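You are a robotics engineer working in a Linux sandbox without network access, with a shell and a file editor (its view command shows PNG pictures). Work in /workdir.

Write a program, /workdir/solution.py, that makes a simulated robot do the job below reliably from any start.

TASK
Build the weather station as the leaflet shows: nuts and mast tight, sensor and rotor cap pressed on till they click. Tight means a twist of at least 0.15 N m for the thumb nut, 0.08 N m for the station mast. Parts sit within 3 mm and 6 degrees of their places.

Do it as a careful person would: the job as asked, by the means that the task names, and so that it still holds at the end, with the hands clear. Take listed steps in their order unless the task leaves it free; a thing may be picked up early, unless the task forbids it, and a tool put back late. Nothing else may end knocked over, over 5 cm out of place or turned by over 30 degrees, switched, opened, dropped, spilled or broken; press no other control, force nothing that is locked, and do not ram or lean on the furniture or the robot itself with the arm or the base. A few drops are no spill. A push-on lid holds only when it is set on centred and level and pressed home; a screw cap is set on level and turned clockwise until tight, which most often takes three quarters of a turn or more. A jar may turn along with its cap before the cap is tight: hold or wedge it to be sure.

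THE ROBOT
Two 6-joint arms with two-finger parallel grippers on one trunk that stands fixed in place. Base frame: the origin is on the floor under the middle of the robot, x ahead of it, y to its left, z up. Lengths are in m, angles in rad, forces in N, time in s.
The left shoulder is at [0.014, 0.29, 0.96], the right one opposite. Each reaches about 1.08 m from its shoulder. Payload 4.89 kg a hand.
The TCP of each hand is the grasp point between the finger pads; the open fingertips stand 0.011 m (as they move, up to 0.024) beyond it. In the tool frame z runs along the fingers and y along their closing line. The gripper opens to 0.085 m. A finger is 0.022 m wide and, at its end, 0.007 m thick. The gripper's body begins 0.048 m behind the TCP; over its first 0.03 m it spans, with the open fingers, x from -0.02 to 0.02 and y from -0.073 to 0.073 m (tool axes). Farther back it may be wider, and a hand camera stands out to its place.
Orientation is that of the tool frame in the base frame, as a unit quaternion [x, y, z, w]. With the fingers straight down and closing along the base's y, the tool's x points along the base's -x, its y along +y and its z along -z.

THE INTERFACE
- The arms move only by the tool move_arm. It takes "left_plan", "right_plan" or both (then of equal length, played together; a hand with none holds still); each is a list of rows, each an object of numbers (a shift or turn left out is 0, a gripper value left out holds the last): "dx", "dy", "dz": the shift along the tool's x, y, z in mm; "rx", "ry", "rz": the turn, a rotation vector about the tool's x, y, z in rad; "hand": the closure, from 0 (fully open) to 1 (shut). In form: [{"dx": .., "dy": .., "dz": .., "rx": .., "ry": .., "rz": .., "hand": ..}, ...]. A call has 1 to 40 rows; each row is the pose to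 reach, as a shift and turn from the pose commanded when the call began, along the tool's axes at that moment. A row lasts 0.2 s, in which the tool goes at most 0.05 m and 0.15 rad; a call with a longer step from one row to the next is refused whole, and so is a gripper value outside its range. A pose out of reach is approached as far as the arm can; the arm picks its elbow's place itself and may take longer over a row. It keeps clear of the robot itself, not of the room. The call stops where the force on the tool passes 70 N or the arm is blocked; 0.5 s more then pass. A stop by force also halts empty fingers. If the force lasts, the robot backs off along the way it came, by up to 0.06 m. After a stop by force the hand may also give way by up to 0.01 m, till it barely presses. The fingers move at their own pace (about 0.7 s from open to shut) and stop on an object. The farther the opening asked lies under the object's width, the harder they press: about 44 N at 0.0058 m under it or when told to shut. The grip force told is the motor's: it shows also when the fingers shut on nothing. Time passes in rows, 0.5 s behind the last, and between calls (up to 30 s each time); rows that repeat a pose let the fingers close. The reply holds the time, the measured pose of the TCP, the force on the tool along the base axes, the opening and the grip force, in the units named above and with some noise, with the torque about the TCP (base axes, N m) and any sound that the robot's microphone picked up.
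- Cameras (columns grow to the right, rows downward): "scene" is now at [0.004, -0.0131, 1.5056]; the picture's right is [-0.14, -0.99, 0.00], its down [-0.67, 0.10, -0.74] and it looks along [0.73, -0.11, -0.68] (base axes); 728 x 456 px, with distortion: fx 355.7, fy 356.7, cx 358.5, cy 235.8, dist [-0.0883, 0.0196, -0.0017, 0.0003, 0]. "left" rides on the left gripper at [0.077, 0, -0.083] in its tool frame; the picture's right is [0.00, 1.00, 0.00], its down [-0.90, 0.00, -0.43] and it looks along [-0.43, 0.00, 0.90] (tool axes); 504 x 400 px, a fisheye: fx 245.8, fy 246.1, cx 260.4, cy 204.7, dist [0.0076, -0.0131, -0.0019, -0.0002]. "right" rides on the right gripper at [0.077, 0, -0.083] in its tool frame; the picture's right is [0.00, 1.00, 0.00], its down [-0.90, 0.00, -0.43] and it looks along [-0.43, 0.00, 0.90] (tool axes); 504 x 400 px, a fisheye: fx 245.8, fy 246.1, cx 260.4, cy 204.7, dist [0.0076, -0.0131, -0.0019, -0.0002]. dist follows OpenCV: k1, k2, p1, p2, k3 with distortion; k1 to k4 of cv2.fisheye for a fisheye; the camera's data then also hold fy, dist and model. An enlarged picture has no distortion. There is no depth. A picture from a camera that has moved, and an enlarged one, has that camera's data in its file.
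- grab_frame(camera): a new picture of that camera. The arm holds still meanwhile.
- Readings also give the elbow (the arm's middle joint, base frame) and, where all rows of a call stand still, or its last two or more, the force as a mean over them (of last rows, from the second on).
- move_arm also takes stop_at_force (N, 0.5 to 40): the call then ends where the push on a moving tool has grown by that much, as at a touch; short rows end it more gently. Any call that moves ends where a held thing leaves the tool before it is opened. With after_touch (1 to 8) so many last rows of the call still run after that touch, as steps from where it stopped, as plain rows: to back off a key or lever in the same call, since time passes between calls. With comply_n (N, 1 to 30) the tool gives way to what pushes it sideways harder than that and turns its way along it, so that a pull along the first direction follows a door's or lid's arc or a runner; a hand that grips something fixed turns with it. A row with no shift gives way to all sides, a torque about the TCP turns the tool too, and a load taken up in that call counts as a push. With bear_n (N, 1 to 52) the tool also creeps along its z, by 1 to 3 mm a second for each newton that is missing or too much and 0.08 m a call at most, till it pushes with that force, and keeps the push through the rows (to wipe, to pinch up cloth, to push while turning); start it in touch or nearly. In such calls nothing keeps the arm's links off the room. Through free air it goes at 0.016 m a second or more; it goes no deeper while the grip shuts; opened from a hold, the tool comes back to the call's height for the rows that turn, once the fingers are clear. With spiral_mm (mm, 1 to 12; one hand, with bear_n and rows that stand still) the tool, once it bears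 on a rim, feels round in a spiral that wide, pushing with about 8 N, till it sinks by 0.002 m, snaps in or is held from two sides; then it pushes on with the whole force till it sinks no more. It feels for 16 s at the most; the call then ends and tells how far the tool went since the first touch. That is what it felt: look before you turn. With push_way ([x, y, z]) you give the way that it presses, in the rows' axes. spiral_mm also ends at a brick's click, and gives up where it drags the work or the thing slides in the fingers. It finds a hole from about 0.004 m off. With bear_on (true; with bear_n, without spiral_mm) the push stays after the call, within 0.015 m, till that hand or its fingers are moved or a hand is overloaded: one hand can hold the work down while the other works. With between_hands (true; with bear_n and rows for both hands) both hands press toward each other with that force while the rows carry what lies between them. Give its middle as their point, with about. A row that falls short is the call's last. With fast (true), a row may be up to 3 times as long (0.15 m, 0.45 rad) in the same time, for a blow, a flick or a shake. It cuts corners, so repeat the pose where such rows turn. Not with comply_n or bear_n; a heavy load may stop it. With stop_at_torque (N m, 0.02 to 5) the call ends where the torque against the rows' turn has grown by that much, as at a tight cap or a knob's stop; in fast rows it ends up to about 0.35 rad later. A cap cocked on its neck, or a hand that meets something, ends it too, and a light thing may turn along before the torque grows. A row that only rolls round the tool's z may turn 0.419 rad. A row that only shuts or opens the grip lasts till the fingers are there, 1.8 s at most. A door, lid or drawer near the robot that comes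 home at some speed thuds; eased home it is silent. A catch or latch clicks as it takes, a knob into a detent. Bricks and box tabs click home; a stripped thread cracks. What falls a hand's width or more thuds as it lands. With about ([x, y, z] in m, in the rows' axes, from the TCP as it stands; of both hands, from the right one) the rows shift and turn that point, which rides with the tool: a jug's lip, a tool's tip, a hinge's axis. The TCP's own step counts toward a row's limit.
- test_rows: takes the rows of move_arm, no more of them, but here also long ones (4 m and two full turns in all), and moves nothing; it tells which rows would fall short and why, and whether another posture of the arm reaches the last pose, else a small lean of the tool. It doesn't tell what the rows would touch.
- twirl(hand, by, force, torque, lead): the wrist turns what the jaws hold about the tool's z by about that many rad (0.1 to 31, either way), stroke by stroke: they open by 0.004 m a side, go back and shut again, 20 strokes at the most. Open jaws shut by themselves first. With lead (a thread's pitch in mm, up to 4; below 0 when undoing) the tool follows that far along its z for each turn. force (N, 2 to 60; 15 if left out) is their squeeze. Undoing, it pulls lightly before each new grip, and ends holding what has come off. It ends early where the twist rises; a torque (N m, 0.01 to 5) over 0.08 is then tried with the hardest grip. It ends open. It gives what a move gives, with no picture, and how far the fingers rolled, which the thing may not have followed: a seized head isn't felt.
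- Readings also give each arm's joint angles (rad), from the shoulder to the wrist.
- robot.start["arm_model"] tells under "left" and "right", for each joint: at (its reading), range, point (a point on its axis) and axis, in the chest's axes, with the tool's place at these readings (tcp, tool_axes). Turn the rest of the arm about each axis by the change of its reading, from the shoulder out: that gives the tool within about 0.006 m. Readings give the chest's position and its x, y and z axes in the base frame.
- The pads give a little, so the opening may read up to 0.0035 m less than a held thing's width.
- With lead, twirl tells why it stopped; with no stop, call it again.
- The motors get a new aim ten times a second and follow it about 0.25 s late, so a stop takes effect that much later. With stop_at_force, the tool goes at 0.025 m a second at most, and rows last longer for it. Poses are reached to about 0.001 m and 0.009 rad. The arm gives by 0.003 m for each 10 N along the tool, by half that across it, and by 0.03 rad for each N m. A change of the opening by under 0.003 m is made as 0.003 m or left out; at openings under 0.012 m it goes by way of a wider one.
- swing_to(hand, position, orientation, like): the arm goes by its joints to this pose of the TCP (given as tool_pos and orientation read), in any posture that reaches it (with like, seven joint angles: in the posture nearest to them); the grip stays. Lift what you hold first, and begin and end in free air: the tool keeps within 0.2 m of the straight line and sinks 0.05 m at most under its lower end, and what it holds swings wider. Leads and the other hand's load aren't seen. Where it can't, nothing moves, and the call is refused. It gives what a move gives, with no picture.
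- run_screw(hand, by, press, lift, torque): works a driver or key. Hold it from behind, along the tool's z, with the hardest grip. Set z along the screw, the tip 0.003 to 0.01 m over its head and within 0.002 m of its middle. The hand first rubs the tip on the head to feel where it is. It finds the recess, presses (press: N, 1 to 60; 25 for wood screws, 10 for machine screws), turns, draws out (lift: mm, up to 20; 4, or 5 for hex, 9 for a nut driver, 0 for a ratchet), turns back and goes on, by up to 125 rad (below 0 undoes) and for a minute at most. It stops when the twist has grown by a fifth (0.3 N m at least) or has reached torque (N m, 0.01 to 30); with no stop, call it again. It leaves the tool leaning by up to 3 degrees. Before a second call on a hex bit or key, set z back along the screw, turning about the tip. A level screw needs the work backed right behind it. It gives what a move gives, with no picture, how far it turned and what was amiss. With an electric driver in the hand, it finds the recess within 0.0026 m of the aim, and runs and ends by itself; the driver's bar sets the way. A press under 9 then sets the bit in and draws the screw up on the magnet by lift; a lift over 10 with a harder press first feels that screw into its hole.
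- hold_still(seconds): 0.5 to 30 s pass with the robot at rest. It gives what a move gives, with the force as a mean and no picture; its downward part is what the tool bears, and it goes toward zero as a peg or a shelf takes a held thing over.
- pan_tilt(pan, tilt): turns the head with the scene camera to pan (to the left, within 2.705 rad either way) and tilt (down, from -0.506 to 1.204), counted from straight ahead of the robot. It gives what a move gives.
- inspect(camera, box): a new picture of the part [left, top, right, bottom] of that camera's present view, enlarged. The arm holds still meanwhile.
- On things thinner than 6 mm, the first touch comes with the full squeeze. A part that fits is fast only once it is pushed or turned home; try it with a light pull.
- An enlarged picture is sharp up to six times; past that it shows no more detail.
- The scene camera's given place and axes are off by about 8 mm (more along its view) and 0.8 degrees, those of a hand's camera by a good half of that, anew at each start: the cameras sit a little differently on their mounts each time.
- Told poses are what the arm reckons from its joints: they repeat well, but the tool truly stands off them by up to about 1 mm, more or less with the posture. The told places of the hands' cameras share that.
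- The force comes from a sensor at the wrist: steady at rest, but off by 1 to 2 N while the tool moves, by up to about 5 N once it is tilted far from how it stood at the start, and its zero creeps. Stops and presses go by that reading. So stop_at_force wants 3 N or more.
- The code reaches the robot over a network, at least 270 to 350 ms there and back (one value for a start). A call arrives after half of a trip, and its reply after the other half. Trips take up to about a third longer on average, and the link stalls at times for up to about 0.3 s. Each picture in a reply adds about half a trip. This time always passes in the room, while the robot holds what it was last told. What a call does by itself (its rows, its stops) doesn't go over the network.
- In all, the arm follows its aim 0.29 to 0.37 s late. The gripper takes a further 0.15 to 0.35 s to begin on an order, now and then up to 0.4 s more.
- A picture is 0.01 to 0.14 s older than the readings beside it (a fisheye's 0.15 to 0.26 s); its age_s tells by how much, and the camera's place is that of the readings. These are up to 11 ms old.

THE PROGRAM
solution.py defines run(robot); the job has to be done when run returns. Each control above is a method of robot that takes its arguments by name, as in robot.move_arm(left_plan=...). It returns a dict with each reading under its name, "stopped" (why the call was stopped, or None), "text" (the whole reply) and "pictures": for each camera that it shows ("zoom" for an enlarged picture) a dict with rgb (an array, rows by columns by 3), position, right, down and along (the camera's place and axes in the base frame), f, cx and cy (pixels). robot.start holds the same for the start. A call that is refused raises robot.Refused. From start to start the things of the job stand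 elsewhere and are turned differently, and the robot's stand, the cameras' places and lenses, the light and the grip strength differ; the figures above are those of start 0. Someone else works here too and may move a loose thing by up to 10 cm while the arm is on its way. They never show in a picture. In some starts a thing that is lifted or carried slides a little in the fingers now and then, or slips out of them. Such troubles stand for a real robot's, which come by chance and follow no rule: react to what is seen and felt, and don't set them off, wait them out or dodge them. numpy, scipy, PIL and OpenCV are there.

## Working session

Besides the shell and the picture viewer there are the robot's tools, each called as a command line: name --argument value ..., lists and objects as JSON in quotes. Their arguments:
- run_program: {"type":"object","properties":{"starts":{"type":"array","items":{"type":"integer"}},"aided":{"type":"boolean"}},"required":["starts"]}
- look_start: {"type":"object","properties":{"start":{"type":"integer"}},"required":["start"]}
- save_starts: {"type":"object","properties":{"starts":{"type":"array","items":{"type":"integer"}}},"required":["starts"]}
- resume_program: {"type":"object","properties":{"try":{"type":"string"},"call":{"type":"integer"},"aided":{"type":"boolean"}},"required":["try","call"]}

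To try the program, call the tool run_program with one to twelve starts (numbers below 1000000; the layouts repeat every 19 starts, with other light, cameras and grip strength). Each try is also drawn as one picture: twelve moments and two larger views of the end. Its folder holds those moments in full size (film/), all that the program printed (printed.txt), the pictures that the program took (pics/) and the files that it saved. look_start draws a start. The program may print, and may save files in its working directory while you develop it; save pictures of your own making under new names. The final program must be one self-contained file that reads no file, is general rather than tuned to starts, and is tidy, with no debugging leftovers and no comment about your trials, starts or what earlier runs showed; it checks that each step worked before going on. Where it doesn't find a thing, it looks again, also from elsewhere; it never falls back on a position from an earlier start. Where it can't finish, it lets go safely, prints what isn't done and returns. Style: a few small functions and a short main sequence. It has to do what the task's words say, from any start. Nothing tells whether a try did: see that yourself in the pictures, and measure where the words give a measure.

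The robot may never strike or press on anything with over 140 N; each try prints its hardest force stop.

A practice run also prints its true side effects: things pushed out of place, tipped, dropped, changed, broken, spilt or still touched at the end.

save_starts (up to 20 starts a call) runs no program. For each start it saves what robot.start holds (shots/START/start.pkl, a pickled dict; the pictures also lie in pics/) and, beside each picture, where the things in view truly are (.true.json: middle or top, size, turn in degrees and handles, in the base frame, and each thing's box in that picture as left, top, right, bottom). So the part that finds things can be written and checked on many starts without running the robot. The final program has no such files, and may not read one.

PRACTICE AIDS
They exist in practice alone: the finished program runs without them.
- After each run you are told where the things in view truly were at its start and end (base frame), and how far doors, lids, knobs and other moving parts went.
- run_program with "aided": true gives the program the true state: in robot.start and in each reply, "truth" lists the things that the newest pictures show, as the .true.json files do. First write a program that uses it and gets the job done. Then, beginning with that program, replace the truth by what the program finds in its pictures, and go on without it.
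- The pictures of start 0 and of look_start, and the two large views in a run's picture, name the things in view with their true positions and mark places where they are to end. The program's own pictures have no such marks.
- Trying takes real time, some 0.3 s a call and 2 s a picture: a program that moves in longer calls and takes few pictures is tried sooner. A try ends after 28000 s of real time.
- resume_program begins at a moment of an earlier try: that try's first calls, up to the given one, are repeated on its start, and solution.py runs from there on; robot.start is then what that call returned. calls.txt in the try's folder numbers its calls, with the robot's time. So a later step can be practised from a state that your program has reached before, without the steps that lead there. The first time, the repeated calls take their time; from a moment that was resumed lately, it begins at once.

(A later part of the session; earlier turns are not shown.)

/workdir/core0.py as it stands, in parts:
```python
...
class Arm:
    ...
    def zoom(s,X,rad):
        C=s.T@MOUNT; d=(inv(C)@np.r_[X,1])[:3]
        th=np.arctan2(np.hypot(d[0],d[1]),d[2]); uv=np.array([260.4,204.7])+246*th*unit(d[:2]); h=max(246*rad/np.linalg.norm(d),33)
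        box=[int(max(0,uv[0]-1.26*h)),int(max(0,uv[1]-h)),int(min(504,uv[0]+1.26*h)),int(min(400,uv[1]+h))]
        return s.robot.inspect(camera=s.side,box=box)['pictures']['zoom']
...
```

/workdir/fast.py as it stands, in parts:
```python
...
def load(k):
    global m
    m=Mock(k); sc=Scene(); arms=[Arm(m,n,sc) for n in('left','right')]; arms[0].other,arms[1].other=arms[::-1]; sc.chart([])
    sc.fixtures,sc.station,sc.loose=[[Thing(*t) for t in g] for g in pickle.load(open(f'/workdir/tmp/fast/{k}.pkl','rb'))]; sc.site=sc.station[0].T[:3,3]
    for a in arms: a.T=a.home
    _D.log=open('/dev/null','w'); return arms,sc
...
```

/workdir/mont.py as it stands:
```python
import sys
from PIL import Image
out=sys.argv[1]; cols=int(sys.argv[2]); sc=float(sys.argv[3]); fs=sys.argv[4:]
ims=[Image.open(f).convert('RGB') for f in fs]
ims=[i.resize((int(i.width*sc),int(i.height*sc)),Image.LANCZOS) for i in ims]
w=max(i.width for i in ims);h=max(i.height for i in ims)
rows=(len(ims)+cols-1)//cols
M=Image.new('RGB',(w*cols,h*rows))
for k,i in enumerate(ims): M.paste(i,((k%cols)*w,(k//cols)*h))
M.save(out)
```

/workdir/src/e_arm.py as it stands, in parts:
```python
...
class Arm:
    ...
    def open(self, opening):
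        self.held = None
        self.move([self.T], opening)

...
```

View /workdir/tmp/a.png

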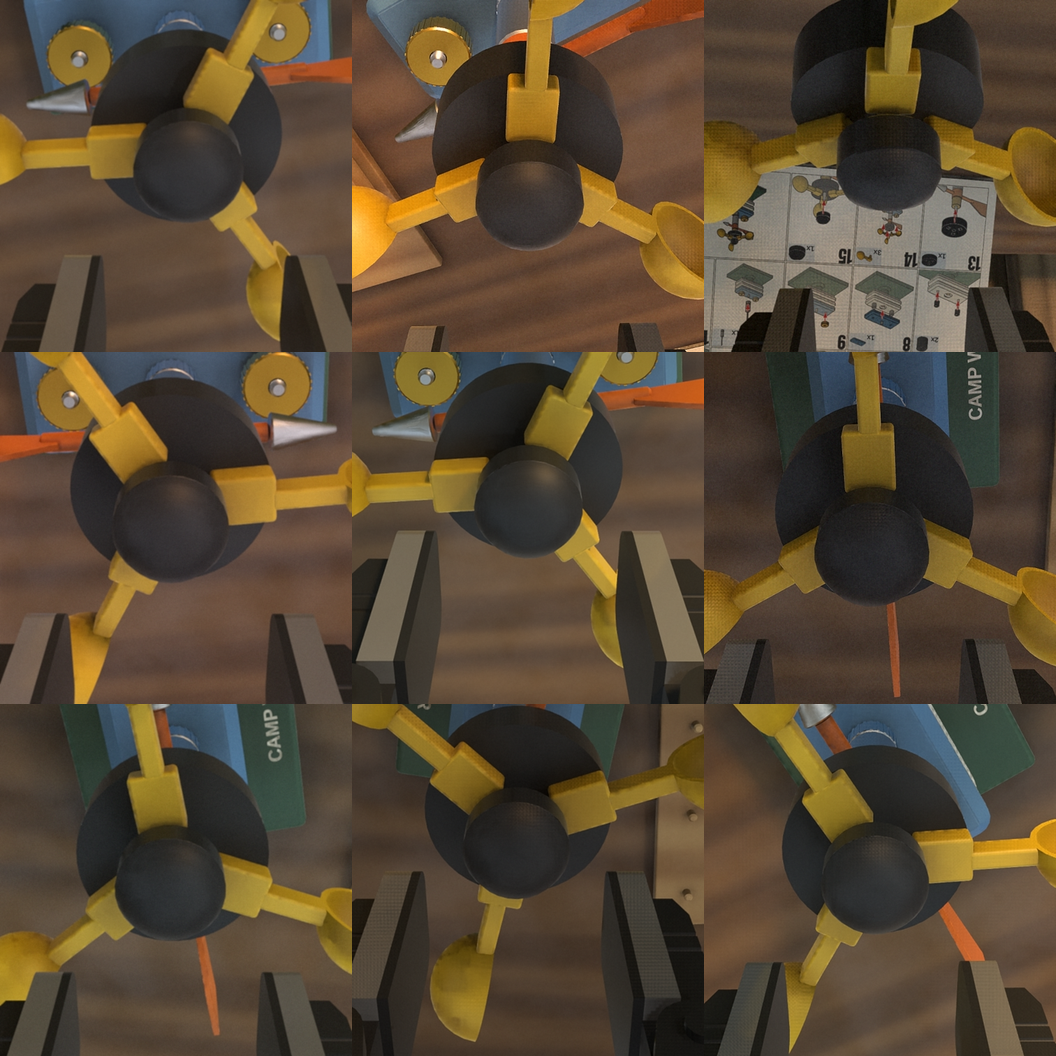

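run_program --starts '[285,287,289,291,293,295,297,300,301,302]'

```text
start 285: the program ran to its end; ended at 2047 s after 646 calls; force stops 0; side effects: none; picture: runs/034_start285/film.png
truly, at the start (base frame, m): station foot middle [0.877, -0.193, 0.802], turned 4.0 degrees; shield louvre middle [0.716, -0.094, 0.747], turned -63.0 degrees; shield louvre middle [0.786, 0.075, 0.747], turned -165.0 degrees; shield roof middle [0.906, -0.068, 0.753], turned 163.0 degrees; shield spacer middle [0.654, 0.22, 0.748], turned -5.0 degrees; shield spacer middle [0.674, 0.137, 0.748], turned -108.0 degrees; shield spacer middle [0.695, 0.072, 0.748], turned 75.0 degrees; shield spacer middle [0.96, 0.329, 0.748], turned -37.0 degrees; shield spacer middle [0.801, -0.103, 0.748], turned 88.0 degrees; shield spacer middle [0.913, 0.021, 0.748], turned -134.0 degrees; wind vane middle [0.988, -0.43, 0.754], turned 120.0 degrees; spindle collar middle [0.638, -0.512, 0.749], turned 122.0 degrees; rotor hub middle [0.785, -0.629, 0.748], turned 140.0 degrees; wind cup middle [0.657, -0.436, 0.748], turned 53.0 degrees; wind cup middle [0.757, -0.432, 0.756], turned 144.0 degrees; wind cup middle [0.651, -0.268, 0.747], turned 112.0 degrees
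truly, at the end (base frame, m): station foot middle [0.699, -0.09, 0.802], turned 72.0 degrees; shield louvre middle [0.7, -0.09, 0.821], turned 72.0 degrees; shield louvre middle [0.7, -0.089, 0.802], turned -109.0 degrees; shield roof middle [0.699, -0.091, 0.846], turned -108.0 degrees; shield spacer middle [0.688, -0.126, 0.836], turned -8.0 degrees; shield spacer middle [0.688, -0.125, 0.817], turned -126.0 degrees; shield spacer middle [0.711, -0.054, 0.798], turned 89.0 degrees; shield spacer middle [0.711, -0.054, 0.836], turned -65.0 degrees; shield spacer middle [0.712, -0.054, 0.817], turned -146.0 degrees; wind vane middle [0.695, -0.104, 0.913], turned 74.0 degrees; spindle collar middle [0.699, -0.091, 0.926], turned 126.0 degrees; rotor hub middle [0.699, -0.091, 0.943], turned -171.0 degrees; wind cup middle [0.722, -0.125, 0.954], turned -51.0 degrees; wind cup middle [0.658, -0.094, 0.954], turned -171.0 degrees; wind cup middle [0.717, -0.053, 0.954], turned 69.0 degrees; air sensor middle [0.699, -0.09, 0.807], turned 162.0 degrees
Trying again: the hub is no longer there.
The weather station is built.

start 287: the program ran to its end; ended at 1989 s after 635 calls; force stops 0; side effects: none; picture: runs/034_start287/film.png
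truly, at the start (base frame, m): station foot middle [0.709, -0.157, 0.802], turned -166.0 degrees; shield louvre middle [0.736, 0.007, 0.747], turned 72.0 degrees; shield louvre middle [0.953, 0.123, 0.747], turned 101.0 degrees; shield roof middle [0.888, -0.029, 0.753], turned 176.0 degrees; shield spacer middle [0.879, 0.13, 0.747], turned -119.0 degrees; shield spacer middle [0.63, -0.025, 0.748], turned 109.0 degrees; shield spacer middle [0.899, 0.285, 0.748], turned -120.0 degrees; shield spacer middle [0.775, 0.099, 0.748], turned -34.0 degrees; shield spacer middle [0.666, 0.152, 0.748], turned -96.0 degrees; shield spacer middle [0.75, 0.302, 0.748], turned -69.0 degrees; wind vane middle [0.937, -0.253, 0.754], turned 110.0 degrees; spindle collar middle [0.637, -0.459, 0.749], turned 0.0 degrees; rotor hub middle [1.037, -0.241, 0.748], turned -29.0 degrees; wind cup middle [0.71, -0.271, 0.748], turned 58.0 degrees; wind cup middle [0.79, -0.581, 0.747], turned -164.0 degrees; wind cup middle [0.914, -0.555, 0.747], turned -118.0 degrees
truly, at the end (base frame, m): station foot middle [0.71, -0.089, 0.802], turned -166.0 degrees; shield louvre middle [0.71, -0.09, 0.802], turned 14.0 degrees; shield louvre middle [0.711, -0.089, 0.821], turned -166.0 degrees; shield roof middle [0.71, -0.089, 0.846], turned -166.0 degrees; shield spacer middle [0.674, -0.098, 0.817], turned -83.0 degrees; shield spacer middle [0.747, -0.08, 0.798], turned 159.0 degrees; shield spacer middle [0.674, -0.098, 0.836], turned -130.0 degrees; shield spacer middle [0.674, -0.098, 0.798], turned -54.0 degrees; shield spacer middle [0.747, -0.08, 0.817], turned -94.0 degrees; shield spacer middle [0.747, -0.08, 0.836], turned -84.0 degrees; wind vane middle [0.722, -0.081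, 0.913], turned -146.0 degrees; spindle collar middle [0.711, -0.089, 0.926], turned 15.0 degrees; rotor hub middle [0.711, -0.089, 0.943], turned -49.0 degrees; wind cup middle [0.669, -0.093, 0.954], turned -169.0 degrees; wind cup middle [0.735, -0.123, 0.954], turned -49.0 degrees; wind cup middle [0.728, -0.052, 0.954], turned 71.0 degrees
Trying again: the louvre is no longer there.
Trying again: the sensor is not on its seat.
The weather station is built.

start 289: the program ran to its end; ended at 1930 s after 622 calls; force stops 0; side effects: none; picture: runs/034_start289/film.png
truly, at the start (base frame, m): station foot middle [0.961, -0.161, 0.802], turned 131.0 degrees; shield louvre middle [0.748, -0.016, 0.747], turned -75.0 degrees; shield louvre middle [0.868, 0.054, 0.747], turned -70.0 degrees; shield roof middle [0.985, 0.161, 0.753], turned -100.0 degrees; shield spacer middle [0.963, 0.347, 0.748], turned 68.0 degrees; shield spacer middle [0.697, 0.237, 0.748], turned -50.0 degrees; shield spacer middle [0.822, -0.149, 0.748], turned 93.0 degrees; shield spacer middle [0.76, 0.16, 0.756], turned -5.0 degrees; shield spacer middle [0.682, 0.076, 0.748], turned 74.0 degrees; shield spacer middle [0.973, 0.04, 0.748], turned -39.0 degrees; wind vane middle [0.737, -0.353, 0.756], turned -178.0 degrees; spindle collar middle [0.734, -0.262, 0.749], turned -63.0 degrees; rotor hub middle [0.777, -0.62, 0.748], turned -62.0 degrees; wind cup middle [0.723, -0.496, 0.748], turned -62.0 degrees; wind cup middle [0.962, -0.429, 0.747], turned -153.0 degrees; wind cup middle [0.923, -0.476, 0.753], turned -177.0 degrees
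truly, at the end (base frame, m): station foot middle [0.729, -0.075, 0.802], turned -94.0 degrees; shield louvre middle [0.729, -0.076, 0.821], turned -94.0 degrees; shield louvre middle [0.729, -0.076, 0.802], turned -94.0 degrees; shield roof middle [0.728, -0.075, 0.846], turned -94.0 degrees; shield spacer middle [0.726, -0.113, 0.836], turned 67.0 degrees; shield spacer middle [0.731, -0.038, 0.836], turned -41.0 degrees; shield spacer middle [0.732, -0.038, 0.798], turned 99.0 degrees; shield spacer middle [0.732, -0.038, 0.817], turned 1.0 degrees; shield spacer middle [0.726, -0.113, 0.798], turned 66.0 degrees; shield spacer middle [0.726, -0.113, 0.817], turned -58.0 degrees; wind vane middle [0.729, -0.061, 0.913], turned -94.0 degrees; spindle collar middle [0.728, -0.075, 0.926], turned -62.0 degrees; rotor hub middle [0.728, -0.075, 0.943], turned 25.0 degrees; wind cup middle [0.721, -0.116, 0.954], turned -95.0 degrees; wind cup middle [0.767, -0.061, 0.954], turned 25.0 degrees; wind cup middle [0.697, -0.048, 0.954], turned 146.0 degrees
The weather station is built.

start 291: the program ran to its end; ended at 1912 s after 644 calls; force stops 0; side effects: none; picture: runs/034_start291/film.png
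truly, at the start (base frame, m): station foot middle [0.821, -0.129, 0.802], turned -88.0 degrees; shield louvre middle [0.706, 0.019, 0.747], turned -99.0 degrees; shield louvre middle [0.79, 0.035, 0.747], turned -90.0 degrees; shield roof middle [0.897, 0.064, 0.753], turned 179.0 degrees; shield spacer middle [0.669, 0.184, 0.748], turned -42.0 degrees; shield spacer middle [0.997, 0.028, 0.748], turned -22.0 degrees; shield spacer middle [0.647, 0.142, 0.748], turned 66.0 degrees; shield spacer middle [0.637, -0.046, 0.748], turned -171.0 degrees; shield spacer middle [0.682, 0.314, 0.748], turned -91.0 degrees; shield spacer middle [0.961, -0.22, 0.748], turned 68.0 degrees; wind vane middle [0.669, -0.374, 0.754], turned -67.0 degrees; spindle collar middle [0.859, -0.371, 0.757], turned 32.0 degrees; rotor hub middle [0.679, -0.523, 0.748], turned -2.0 degrees; wind cup middle [0.66, -0.128, 0.748], turned -153.0 degrees; wind cup middle [0.794, -0.608, 0.748], turned 82.0 degrees; wind cup middle [0.694, -0.248, 0.747], turned -154.0 degrees
truly, at the end (base frame, m): station foot middle [0.76, -0.03, 0.802], turned 115.0 degrees; shield louvre middle [0.76, -0.031, 0.821], turned -65.0 degrees; shield louvre middle [0.76, -0.03, 0.802], turned 115.0 degrees; shield roof middle [0.76, -0.03, 0.846], turned 115.0 degrees; shield spacer middle [0.776, -0.065, 0.817], turned -29.0 degrees; shield spacer middle [0.744, 0.005, 0.817], turned -28.0 degrees; shield spacer middle [0.744, 0.004, 0.798], turned 56.0 degrees; shield spacer middle [0.776, -0.065, 0.798], turned 164.0 degrees; shield spacer middle [0.744, 0.004, 0.836], turned -89.0 degrees; wind vane middle [0.766, -0.042, 0.913], turned 116.0 degrees; spindle collar middle [0.759, -0.03, 0.926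], turned 32.0 degrees; rotor hub middle [0.76, -0.03, 0.943], turned -7.0 degrees; wind cup middle [0.748, 0.009, 0.954], turned 113.0 degrees; wind cup middle [0.8, -0.04, 0.954], turned -8.0 degrees; wind cup middle [0.732, -0.061, 0.954], turned -127.0 degrees; air sensor middle [0.76, -0.03, 0.807], turned -154.0 degrees
Trying again: the fingers met something beside the louvre.
The weather station is built.

start 293: the program ran to its end; ended at 1981 s after 642 calls; force stops 0; side effects: none; picture: runs/034_start293/film.png
truly, at the start (base frame, m): station foot middle [0.84, -0.2, 0.802], turned -90.0 degrees; shield louvre middle [0.677, -0.022, 0.747], turned -103.0 degrees; shield louvre middle [0.688, -0.234, 0.747], turned -177.0 degrees; shield roof middle [0.802, -0.018, 0.753], turned 4.0 degrees; shield spacer middle [0.61, 0.017, 0.748], turned 163.0 degrees; shield spacer middle [0.687, 0.152, 0.748], turned -95.0 degrees; shield spacer middle [0.772, 0.107, 0.756], turned 39.0 degrees; shield spacer middle [0.686, 0.077, 0.748], turned -12.0 degrees; shield spacer middle [0.992, -0.119, 0.748], turned -156.0 degrees; shield spacer middle [0.744, -0.111, 0.748], turned -161.0 degrees; wind vane middle [0.995, -0.229, 0.754], turned -106.0 degrees; spindle collar middle [0.792, -0.51, 0.757], turned -1.0 degrees; rotor hub middle [0.887, -0.718, 0.748], turned -131.0 degrees; wind cup middle [0.66, -0.512, 0.748], turned 97.0 degrees; wind cup middle [0.714, -0.336, 0.748], turned -150.0 degrees; wind cup middle [0.954, -0.581, 0.747], turned -22.0 degrees
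truly, at the end (base frame, m): station foot middle [0.761, -0.016, 0.802], turned -180.0 degrees; shield louvre middle [0.761, -0.016, 0.821], turned 0.0 degrees; shield louvre middle [0.76, -0.016, 0.802], turned -180.0 degrees; shield roof middle [0.761, -0.016, 0.846], turned 0.0 degrees; shield spacer middle [0.723, -0.016, 0.817], turned 177.0 degrees; shield spacer middle [0.799, -0.015, 0.836], turned -106.0 degrees; shield spacer middle [0.799, -0.016, 0.817], turned 32.0 degrees; shield spacer middle [0.723, -0.015, 0.798], turned -13.0 degrees; shield spacer middle [0.723, -0.016, 0.836], turned -151.0 degrees; shield spacer middle [0.798, -0.016, 0.798], turned -176.0 degrees; wind vane middle [0.775, -0.016, 0.913], turned 180.0 degrees; spindle collar middle [0.761, -0.016, 0.926], turned 88.0 degrees; rotor hub middle [0.761, -0.016, 0.943], turned -61.0 degrees; wind cup middle [0.777, -0.054, 0.954], turned -61.0 degrees; wind cup middle [0.719, -0.012, 0.954], turned 179.0 degrees; wind cup middle [0.785, 0.017, 0.954], turned 59.0 degrees
Trying again: the spacer is no longer there.
The weather station is built.

start 295: the program ran to its end; ended at 1919 s after 626 calls; force stops 0; side effects: none; picture: runs/034_start295/film.png
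truly, at the start (base frame, m): station foot middle [0.812, -0.129, 0.802], turned 7.0 degrees; shield louvre middle [0.731, 0.028, 0.747], turned 109.0 degrees; shield louvre middle [0.854, 0.031, 0.747], turned 89.0 degrees; shield roof middle [0.986, 0.102, 0.753], turned -35.0 degrees; shield spacer middle [0.647, 0.174, 0.748], turned 20.0 degrees; shield spacer middle [0.706, 0.306, 0.748], turned -174.0 degrees; shield spacer middle [0.681, 0.131, 0.748], turned -57.0 degrees; shield spacer middle [0.713, 0.172, 0.756], turned 142.0 degrees; shield spacer middle [0.631, 0.137, 0.748], turned -49.0 degrees; shield spacer middle [0.781, -0.227, 0.748], turned 112.0 degrees; wind vane middle [0.974, -0.273, 0.754], turned 44.0 degrees; spindle collar middle [0.944, -0.51, 0.749], turned 109.0 degrees; rotor hub middle [0.735, -0.372, 0.756], turned 93.0 degrees; wind cup middle [0.691, -0.55, 0.747], turned -166.0 degrees; wind cup middle [0.635, -0.188, 0.748], turned -93.0 degrees; wind cup middle [0.688, -0.455, 0.747], turned 145.0 degrees
truly, at the end (base frame, m): station foot middle [0.714, -0.047, 0.802], turned 7.0 degrees; shield louvre middle [0.714, -0.047, 0.821], turned -173.0 degrees; shield louvre middle [0.714, -0.047, 0.802], turned 7.0 degrees; shield roof middle [0.714, -0.046, 0.846], turned 7.0 degrees; shield spacer middle [0.677, -0.052, 0.836], turned 133.0 degrees; shield spacer middle [0.752, -0.042, 0.836], turned -176.0 degrees; shield spacer middle [0.676, -0.052, 0.798], turned -58.0 degrees; shield spacer middle [0.752, -0.042, 0.817], turned 137.0 degrees; shield spacer middle [0.677, -0.052, 0.817], turned -63.0 degrees; shield spacer middle [0.752, -0.042, 0.798], turned 122.0 degrees; wind vane middle [0.701, -0.054, 0.913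], turned 32.0 degrees; spindle collar middle [0.713, -0.047, 0.926], turned 140.0 degrees; rotor hub middle [0.714, -0.046, 0.943], turned 128.0 degrees; wind cup middle [0.695, -0.083, 0.954], turned -112.0 degrees; wind cup middle [0.755, -0.044, 0.954], turned 8.0 degrees; wind cup middle [0.691, -0.011, 0.954], turned 128.0 degrees
Trying again: the spacer slipped.
The weather station is built.

start 297: the program ran to its end; ended at 1974 s after 631 calls; force stops 0; side effects: none; picture: runs/034_start297/film.png
truly, at the start (base frame, m): station foot middle [0.857, -0.175, 0.802], turned 168.0 degrees; shield louvre middle [0.685, 0.04, 0.747], turned -88.0 degrees; shield louvre middle [0.782, 0.005, 0.747], turned -72.0 degrees; shield roof middle [0.873, 0.043, 0.753], turned -94.0 degrees; shield spacer middle [0.957, -0.004, 0.748], turned 84.0 degrees; shield spacer middle [0.916, 0.203, 0.748], turned 96.0 degrees; shield spacer middle [0.846, 0.134, 0.756], turned 92.0 degrees; shield spacer middle [0.938, 0.266, 0.748], turned -109.0 degrees; shield spacer middle [0.989, 0.217, 0.748], turned 118.0 degrees; shield spacer middle [0.72, -0.237, 0.748], turned -69.0 degrees; wind vane middle [0.663, -0.246, 0.754], turned -96.0 degrees; spindle collar middle [0.783, -0.613, 0.749], turned -143.0 degrees; rotor hub middle [0.904, -0.313, 0.756], turned -65.0 degrees; wind cup middle [0.65, -0.421, 0.747], turned 131.0 degrees; wind cup middle [0.687, -0.051, 0.748], turned 108.0 degrees; wind cup middle [0.776, -0.413, 0.756], turned 105.0 degrees
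truly, at the end (base frame, m): station foot middle [0.7, -0.121, 0.802], turned -80.0 degrees; shield louvre middle [0.7, -0.122, 0.821], turned -79.0 degrees; shield louvre middle [0.699, -0.121, 0.802], turned -80.0 degrees; shield roof middle [0.7, -0.121, 0.846], turned -80.0 degrees; shield spacer middle [0.707, -0.158, 0.798], turned 83.0 degrees; shield spacer middle [0.707, -0.159, 0.817], turned 94.0 degrees; shield spacer middle [0.693, -0.084, 0.817], turned 104.0 degrees; shield spacer middle [0.694, -0.084, 0.836], turned 100.0 degrees; shield spacer middle [0.693, -0.083, 0.798], turned -56.0 degrees; wind vane middle [0.698, -0.108, 0.913], turned -80.0 degrees; spindle collar middle [0.7, -0.121, 0.926], turned -124.0 degrees; rotor hub middle [0.7, -0.121, 0.943], turned -80.0 degrees; wind cup middle [0.663, -0.103, 0.954], turned 160.0 degrees; wind cup middle [0.704, -0.163, 0.954], turned -80.0 degrees; wind cup middle [0.735, -0.098, 0.954], turned 40.0 degrees; air sensor middle [0.7, -0.121, 0.807], turned -164.0 degrees
The weather station is built.

start 300: the program ran to its end; ended at 2217 s after 699 calls; force stops 0; side effects: none; picture: runs/034_start300/film.png
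truly, at the start (base frame, m): station foot middle [0.784, -0.153, 0.802], turned -90.0 degrees; shield louvre middle [0.654, 0.059, 0.747], turned -84.0 degrees; shield louvre middle [0.649, -0.134, 0.747], turned 66.0 degrees; shield roof middle [0.844, 0.066, 0.753], turned 172.0 degrees; shield spacer middle [0.647, 0.27, 0.748], turned 20.0 degrees; shield spacer middle [0.93, -0.036, 0.748], turned -94.0 degrees; shield spacer middle [0.978, 0.177, 0.748], turned -1.0 degrees; shield spacer middle [0.985, 0.328, 0.748], turned 102.0 degrees; shield spacer middle [0.844, 0.006, 0.748], turned 29.0 degrees; shield spacer middle [0.737, -0.011, 0.748], turned 23.0 degrees; wind vane middle [0.936, -0.192, 0.754], turned 149.0 degrees; spindle collar middle [0.682, -0.36, 0.749], turned 95.0 degrees; rotor hub middle [0.666, -0.465, 0.748], turned -72.0 degrees; wind cup middle [0.65, -0.34, 0.747], turned 59.0 degrees; wind cup middle [0.986, -0.461, 0.747], turned 56.0 degrees; wind cup middle [0.914, -0.47, 0.749], turned 65.0 degrees
truly, at the end (base frame, m): station foot middle [0.684, -0.137, 0.802], turned -90.0 degrees; shield louvre middle [0.684, -0.136, 0.802], turned -91.0 degrees; shield louvre middle [0.684, -0.137, 0.821], turned 90.0 degrees; shield roof middle [0.684, -0.136, 0.846], turned 89.0 degrees; shield spacer middle [0.683, -0.174, 0.817], turned 23.0 degrees; shield spacer middle [0.684, -0.099, 0.836], turned 3.0 degrees; shield spacer middle [0.684, -0.174, 0.836], turned 99.0 degrees; shield spacer middle [0.685, -0.099, 0.798], turned 19.0 degrees; wind vane middle [0.684, -0.122, 0.913], turned -91.0 degrees; spindle collar middle [0.684, -0.136, 0.926], turned 118.0 degrees; rotor hub middle [0.684, -0.136, 0.943], turned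 -90.0 degrees; wind cup middle [0.68, -0.178, 0.954], turned -90.0 degrees; wind cup middle [0.65, -0.112, 0.954], turned 150.0 degrees; wind cup middle [0.722, -0.119, 0.954], turned 30.0 degrees; air sensor middle [0.684, -0.137, 0.807], turned 165.0 degrees; thumb nut middle [0.684, -0.175, 0.854], turned -16.0 degrees
Trying again: the nut slipped.
Trying again: the nut slipped.
The weather station is built.

start 301: the program ran to its end; ended at 1974 s after 658 calls; force stops 0; side effects: none; picture: runs/034_start301/film.png
truly, at the start (base frame, m): station foot middle [0.79, -0.235, 0.802], turned 13.0 degrees; shield louvre middle [0.737, -0.077, 0.747], turned -82.0 degrees; shield louvre middle [0.869, -0.087, 0.747], turned 150.0 degrees; shield roof middle [1.009, 0.029, 0.753], turned 93.0 degrees; shield spacer middle [0.94, 0.014, 0.747], turned -159.0 degrees; shield spacer middle [0.948, 0.211, 0.748], turned 86.0 degrees; shield spacer middle [0.837, 0.004, 0.747], turned 176.0 degrees; shield spacer middle [0.886, 0.053, 0.756], turned 151.0 degrees; shield spacer middle [0.841, 0.21, 0.748], turned 124.0 degrees; shield spacer middle [0.889, 0.103, 0.756], turned -92.0 degrees; wind vane middle [0.998, -0.35, 0.754], turned -111.0 degrees; spindle collar middle [0.763, -0.73, 0.749], turned -96.0 degrees; rotor hub middle [0.9, -0.374, 0.748], turned 122.0 degrees; wind cup middle [0.688, -0.526, 0.747], turned 108.0 degrees; wind cup middle [0.954, -0.694, 0.748], turned -119.0 degrees; wind cup middle [0.799, -0.373, 0.747], turned -56.0 degrees
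truly, at the end (base frame, m): station foot middle [0.745, -0.091, 0.802], turned 103.0 degrees; shield louvre middle [0.745, -0.09, 0.821], turned 103.0 degrees; shield louvre middle [0.745, -0.092, 0.802], turned 103.0 degrees; shield roof middle [0.745, -0.092, 0.846], turned 103.0 degrees; shield spacer middle [0.736, -0.054, 0.817], turned 66.0 degrees; shield spacer middle [0.736, -0.055, 0.836], turned 84.0 degrees; shield spacer middle [0.737, -0.054, 0.798], turned 141.0 degrees; shield spacer middle [0.753, -0.128, 0.836], turned 96.0 degrees; shield spacer middle [0.754, -0.129, 0.817], turned -106.0 degrees; wind vane middle [0.748, -0.105, 0.913], turned 103.0 degrees; spindle collar middle [0.745, -0.092, 0.926], turned -77.0 degrees; rotor hub middle [0.745, -0.092, 0.943], turned 102.0 degrees; wind cup middle [0.712, -0.116, 0.954], turned -138.0 degrees; wind cup middle [0.783, -0.108, 0.954], turned -17.0 degrees; wind cup middle [0.74, -0.05, 0.954], turned 102.0 degrees; air sensor middle [0.745, -0.091, 0.807], turned -176.0 degrees
The weather station is built.

start 302: the program ran to its end; ended at 1907 s after 646 calls; force stops 0; side effects: none; picture: runs/034_start302/film.png
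truly, at the start (base frame, m): station foot middle [0.849, -0.197, 0.802], turned -92.0 degrees; shield louvre middle [0.693, 0.003, 0.747], turned -82.0 degrees; shield louvre middle [0.691, -0.154, 0.747], turned 34.0 degrees; shield roof middle [0.899, -0.029, 0.753], turned 44.0 degrees; shield spacer middle [0.789, 0.039, 0.748], turned 29.0 degrees; shield spacer middle [0.983, 0.26, 0.748], turned -73.0 degrees; shield spacer middle [0.656, 0.289, 0.748], turned -27.0 degrees; shield spacer middle [0.824, 0.186, 0.756], turned 21.0 degrees; shield spacer middle [0.904, 0.159, 0.748], turned -65.0 degrees; shield spacer middle [0.84, 0.068, 0.747], turned -167.0 degrees; wind vane middle [1.004, -0.454, 0.754], turned -101.0 degrees; spindle collar middle [0.875, -0.537, 0.757], turned 82.0 degrees; rotor hub middle [0.919, -0.353, 0.748], turned -22.0 degrees; wind cup middle [0.791, -0.631, 0.748], turned 154.0 degrees; wind cup middle [0.691, -0.596, 0.748], turned 77.0 degrees; wind cup middle [0.726, -0.273, 0.748], turned -42.0 degrees
truly, at the end (base frame, m): station foot middle [0.685, -0.12, 0.802], turned -92.0 degrees; shield louvre middle [0.685, -0.12, 0.802], turned -92.0 degrees; shield louvre middle [0.685, -0.12, 0.821], turned 88.0 degrees; shield roof middle [0.685, -0.12, 0.846], turned 88.0 degrees; shield spacer middle [0.687, -0.082, 0.798], turned 19.0 degrees; shield spacer middle [0.686, -0.083, 0.836], turned -73.0 degrees; shield spacer middle [0.684, -0.158, 0.817], turned -22.0 degrees; shield spacer middle [0.683, -0.159, 0.798], turned 18.0 degrees; shield spacer middle [0.687, -0.082, 0.817], turned -74.0 degrees; shield spacer middle [0.684, -0.158, 0.836], turned -161.0 degrees; wind vane middle [0.685, -0.106, 0.913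], turned -90.0 degrees; spindle collar middle [0.686, -0.12, 0.926], turned 96.0 degrees; rotor hub middle [0.685, -0.12, 0.943], turned 19.0 degrees; wind cup middle [0.656, -0.09, 0.954], turned 139.0 degrees; wind cup middle [0.725, -0.11, 0.954], turned 19.0 degrees; wind cup middle [0.674, -0.16, 0.954], turned -101.0 degrees
Trying again: the louvre is no longer there.
The weather station is built.
```

```bash
cd /workdir; ls tmp | grep -i -E "leaf|leaflet"; python - <<'EOF'
import json,glob,numpy as np
for s,site in ((287,(.71,-.089)),(295,(.714,-.047))):
    fs=sorted(glob.glob(f'/workdir/runs/034_start{s}/pics/*_zoom.json'))
    out=[]
    for f in fs[-60:]:
        d=json.load(open(f)); p=np.array(d['position']); q=np.r_[site,.92]-p
        u=d['cx']+d['f']*(q@d['right'])/(q@d['along']); v=d['cy']+d['f']*(q@d['down'])/(q@d['along'])
        if 0<u<504 and 0<v<504 and q@d['along']>0: out.append(f.split('/')[-1][:3])
    print(s,out)
EOF
```

```text
287 ['451', '464', '469', '512', '524', '530', '532', '544', '549', '551', '571', '573', '598', '603', '605', '636', '638', '664', '669', '671', '686', '691']
295 ['429', '434', '445', '458', '463', '501', '513', '518', '520', '533', '538', '540', '552', '560', '562', '592', '595', '627', '630', '659', '661', '675', '682']
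```

```bash
cd /workdir && P=runs/034_start287/pics; Q=runs/034_start295/pics; python mont.py tmp/a.png 6 0.42 $(for n in 530 532 544 549 551 571 573 598 603 605 636 691; do echo $P/${n}_zoom.png; done) $(for n in 518 520 533 538 540 552 560 562 592 595 627 682; do echo $Q/${n}_zoom.png; done); ls runs/00[1-5]_start0 runs/00[1-3]*/ 2>/dev/null | head -60
```

```text
runs/002_start0:
calls.txt
film
film.png
pics
printed.txt
solution.py

runs/002_start0/:
calls.txt
film
film.png
pics
printed.txt
solution.py

runs/003_start0:
calls.txt
film
film.png
pics
printed.txt
solution.py
truth.json

runs/003_start0/:
calls.txt
film
film.png
pics
printed.txt
solution.py
truth.json

runs/005_start0:
calls.txt
film
film.png
pics
printed.txt
solution.py
truth.json
```

View /workdir/tmp/a.png

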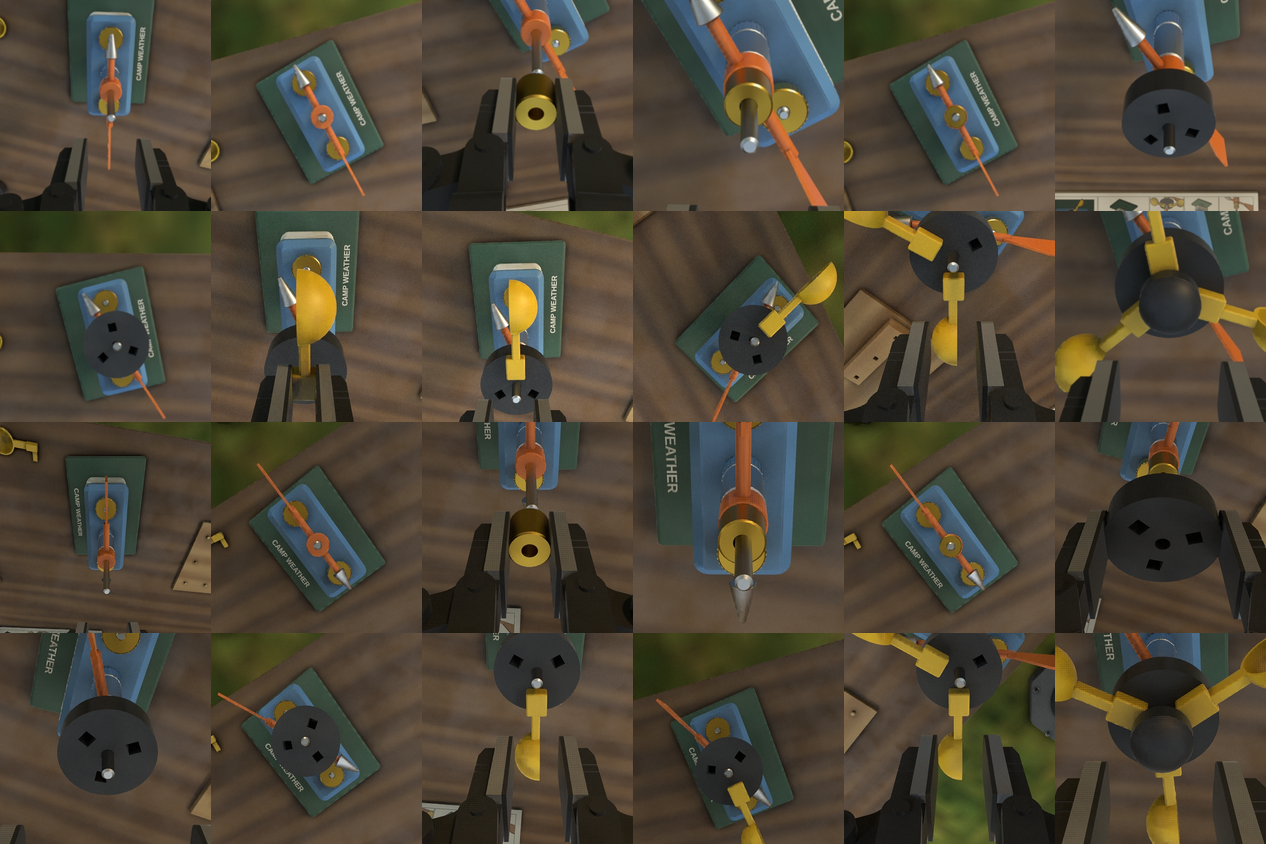

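```bash
cd /workdir && ls runs/002_start0/pics | grep png | tr '\n' ' '; echo; for s in 287 295 289 297; do n=$(grep -n twirl runs/034_start$s/calls.txt | tail -1 | cut -d: -f1); echo "== $s"; awk -v n=$n 'NR>n+50 && NR<n+100 {printf "%s:%.1f%s ",$1,$2-p,substr($4,1,1)} {p=$2}' runs/034_start$s/calls.txt; echo; done; grep -n -i -E "spiral" runs/030_*/log.txt | cut -c1-200 | head -20
```

```text
000_left.png 000_right.png 000_scene.png 001_zoom.png 002_zoom.png 003_zoom.png 004_zoom.png 005_zoom.png 006_zoom.png 007_zoom.png 008_zoom.png 009_zoom.png 010_zoom.png 
== 287
468:6.8m 469:2.1m 470:3.0m 471:0.3i 472:3.2m 473:0.4i 474:4.1m 475:0.4i 476:3.4m 477:0.4i 478:7.0m 479:0.3i 480:2.1m 481:2.6m 482:1.7m 483:2.0m 484:4.5m 485:0.4i 486:2.1m 487:5.6m 488:1.6m 489:2.6m 490:0.4i 491:2.5m 492:0.3i 493:5.3m 494:0.4i 495:6.2m 496:0.3i 497:4.3m 498:0.3i 499:2.2m 500:2.6m 501:2.4m 502:2.2m 503:4.5m 504:0.4i 505:2.1m 506:3.0m 507:22.3m 508:1.8m 509:1.6m 510:2.4m 511:0.4i 512:3.1m 513:0.4i 514:3.8m 515:0.3i 516:3.3m 
== 295
463:0.3i 464:4.5m 465:0.4i 466:3.4m 467:0.3i 468:7.6m 469:0.3i 470:2.0m 471:2.7m 472:1.6m 473:2.0m 474:5.3m 475:0.3i 476:2.1m 477:5.6m 478:1.8m 479:2.6m 480:0.4i 481:3.2m 482:0.3i 483:3.7m 484:0.4i 485:3.4m 486:0.3i 487:5.4m 488:0.3i 489:2.1m 490:2.6m 491:2.3m 492:2.1m 493:4.2m 494:0.3i 495:2.4m 496:2.8m 497:8.5m 498:1.8m 499:1.7m 500:2.4m 501:0.3i 502:3.6m 503:0.3i 504:3.9m 505:0.3i 506:3.2m 507:0.4i 508:7.2m 509:5.9m 510:2.4m 511:0.4i 
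== 289
456:2.8m 457:11.2m 458:1.8m 459:1.6m 460:3.0m 461:0.3i 462:2.5m 463:0.4i 464:3.3m 465:0.4i 466:3.4m 467:0.3i 468:7.3m 469:0.4i 470:2.1m 471:2.6m 472:1.6m 473:2.0m 474:3.5m 475:0.4i 476:2.1m 477:5.6m 478:1.4m 479:2.6m 480:0.4i 481:3.3m 482:0.3i 483:5.0m 484:0.3i 485:3.2m 486:0.4i 487:5.1m 488:0.4i 489:2.1m 490:2.6m 491:2.3m 492:2.0m 493:5.5m 494:0.4i 495:2.3m 496:5.4m 497:1.6m 498:2.4m 499:0.5i 500:3.2m 501:0.4i 502:4.8m 503:0.4i 504:3.2m 
== 297
477:2.6m 478:1.6m 479:2.1m 480:5.0m 481:0.4i 482:2.2m 483:5.6m 484:1.6m 485:2.7m 486:0.3i 487:2.6m 488:0.4i 489:3.5m 490:0.4i 491:3.2m 492:0.5i 493:7.5m 494:0.4i 495:2.0m 496:2.6m 497:2.5m 498:2.0m 499:4.1m 500:0.4i 501:2.4m 502:5.2m 503:1.7m 504:2.4m 505:0.4i 506:2.4m 507:0.4i 508:3.7m 509:0.4i 510:3.3m 511:0.4i 512:6.9m 513:6.0m 514:3.0m 515:0.3i 516:2.1m 517:2.6m 518:2.5m 519:2.0m 520:5.8m 521:0.3i 522:5.8m 523:0.4i 524:2.0m 525:2.6m 
runs/030_start220/log.txt:734: 583 1827.2 116.8       [move_arm left {'bear_n': 9, 'spiral_mm': 3.5}] z=236.6 w=12.0 F=[0.2, 1.2, -0.3] the left tool went since the first touch: [0.0003, -0.0011, -0.0
runs/030_start220/log.txt:780: 618 1915.8 122.8       [move_arm left {'bear_n': 9, 'spiral_mm': 3.5}] z=235.9 w=12.0 F=[-0.4, 0.8, -0.2] the left tool went since the first touch: [0.0005, 0.0017, -0.0
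runs/030_start232/log.txt:350: 285  695.2  68.7       [move_arm left {'bear_n': 9, 'spiral_mm': 3.5}] z=113.5 w=14.9 F=[0.1, 0.4, 0.0] the left tool went since the first touch: [-0.0015, -0.0003, 0.0]
runs/030_start232/log.txt:734: 582 1810.7 108.5       [move_arm right {'bear_n': 9, 'spiral_mm': 3.5}] z=237.0 w=11.9 F=[-0.3, 0.6, 0.7] the right tool went since the first touch: [-0.0009, -0.0015, 0
runs/030_start234/log.txt:285: 251  639.7  56.1       [move_arm left {'bear_n': 9, 'spiral_mm': 3.5}] z=100.7 w=14.0 F=[1.6, -2.0, 3.6] the left tool went since the first touch: [0.0013, -0.0007, -0.0
runs/030_start236/log.txt:550: 428 1204.8  95.8       [move_arm left {'bear_n': 9, 'spiral_mm': 3.5}] z=138.4 w=24.9 F=[0.4, 0.2, 2.0] the left tool went since the first touch: [-0.0003, 0.0, -0.0001]
runs/030_start237/log.txt:319: 265  642.6  67.3       [move_arm left {'bear_n': 9, 'spiral_mm': 3.5}] z=96.2 w=53.8 F=[-0.2, 0.0, 1.7] the left tool went since the first touch: [-0.0005, 0.0001, -0.03
runs/030_start237/log.txt:412: 324  779.3  79.4       [move_arm left {'bear_n': 9, 'spiral_mm': 3.5}] z=117.1 w=53.8 F=[1.0, -0.9, 2.4] the left tool went since the first touch: [-0.0008, 0.0017, -0.0
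runs/030_start237/log.txt:470: 364  874.0  86.6       [move_arm right {'bear_n': 9, 'spiral_mm': 3.5}] z=139.3 w=25.0 F=[1.0, -1.4, 1.3] the right tool went since the first touch: [0.0024, 0.0011, -0.
runs/030_start237/log.txt:584: 469 1567.7  96.1       [move_arm right {'bear_n': 9, 'spiral_mm': 3.5}] z=186.9 w=19.1 F=[0.1, -0.2, 1.8] the right tool went since the first touch: [0.0, -0.0005, -0.06
runs/030_start238/log.txt:111: 126  321.5  31.4       [move_arm left {'bear_n': 9, 'spiral_mm': 3.5}] z=75.8 w=16.0 F=[-3.8, 4.3, 11.0] the left tool went since the first touch: [-0.0015, 0.0008, -0.0
runs/030_start238/log.txt:408: 324  800.0  75.7       [move_arm left {'bear_n': 9, 'spiral_mm': 3.5}] z=116.7 w=54.0 F=[1.5, -0.1, 0.5] the left tool went since the first touch: [-0.0019, 0.0004, -0.0
runs/030_start238/log.txt:834: 637 1949.1 120.9       [move_arm right {'bear_n': 9, 'spiral_mm': 3.5}] z=246.7 w=25.2 F=[2.5, 1.3, 0.3] the right tool went since the first touch: [-0.0012, -0.0003, 0.
runs/030_start240/log.txt:440: 349  841.6  79.4       [move_arm right {'bear_n': 9, 'spiral_mm': 3.5}] z=139.6 w=24.9 F=[0.2, -0.3, 1.2] the right tool went since the first touch: [0.0006, 0.0008, -0.
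runs/030_start240/log.txt:677: 539 1699.9 103.6       [move_arm right {'bear_n': 9, 'spiral_mm': 3.5}] z=238.1 w=12.0 F=[0.8, -0.5, 1.7] the right tool went since the first touch: [-0.001, -0.0005, -0
runs/030_start240/log.txt:868: 680 2049.7 131.1       [move_arm right {'bear_n': 9, 'spiral_mm': 3.5}] z=247.5 w=25.5 F=[0.7, -1.1, 1.8] the right tool went since the first touch: [-0.0004, 0.0003, -0
runs/030_start242/log.txt:299: 250  652.3  64.4       [move_arm right {'bear_n': 9, 'spiral_mm': 3.5}] z=97.4 w=13.9 F=[1.1, 0.4, 1.4] the right tool went since the first touch: [-0.0011, -0.0003, 0.0
runs/030_start242/log.txt:651: 520 1711.6 103.5       [move_arm left {'bear_n': 9, 'spiral_mm': 3.5}] z=216.9 w=49.2 F=[1.0, -0.3, 0.5] the left tool went since the first touch: [-0.0011, 0.0004, -0.0
runs/030_start244/log.txt:162: 165  415.9  39.7       [move_arm right {'bear_n': 9, 'spiral_mm': 3.5}] z=77.1 w=14.0 F=[-1.3, -0.4, 0.7] the right tool went since the first touch: [0.0008, 0.0009, 0.0
runs/030_start244/log.txt:617: 495 1639.9  96.6       [move_arm right {'bear_n': 9, 'spiral_mm': 3.5}] z=187.4 w=18.9 F=[-0.9, -0.8, 0.2] the right tool went since the first touch: [-0.0005, 0.0009, 0
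```

```bash
cd /workdir && P=runs/002_start0/pics; python - <<'EOF'
from PIL import Image
import glob
for f in sorted(glob.glob('/workdir/runs/002_start0/pics/*zoom.png')): print(f[-12:],Image.open(f).size)
EOF
python mont.py tmp/a.png 4 0.45 $P/0*_zoom.png
```

```text
001_zoom.png (728, 453)
002_zoom.png (728, 453)
003_zoom.png (728, 453)
004_zoom.png (728, 453)
005_zoom.png (728, 453)
006_zoom.png (728, 453)
007_zoom.png (728, 453)
008_zoom.png (728, 453)
009_zoom.png (728, 453)
010_zoom.png (728, 453)
```

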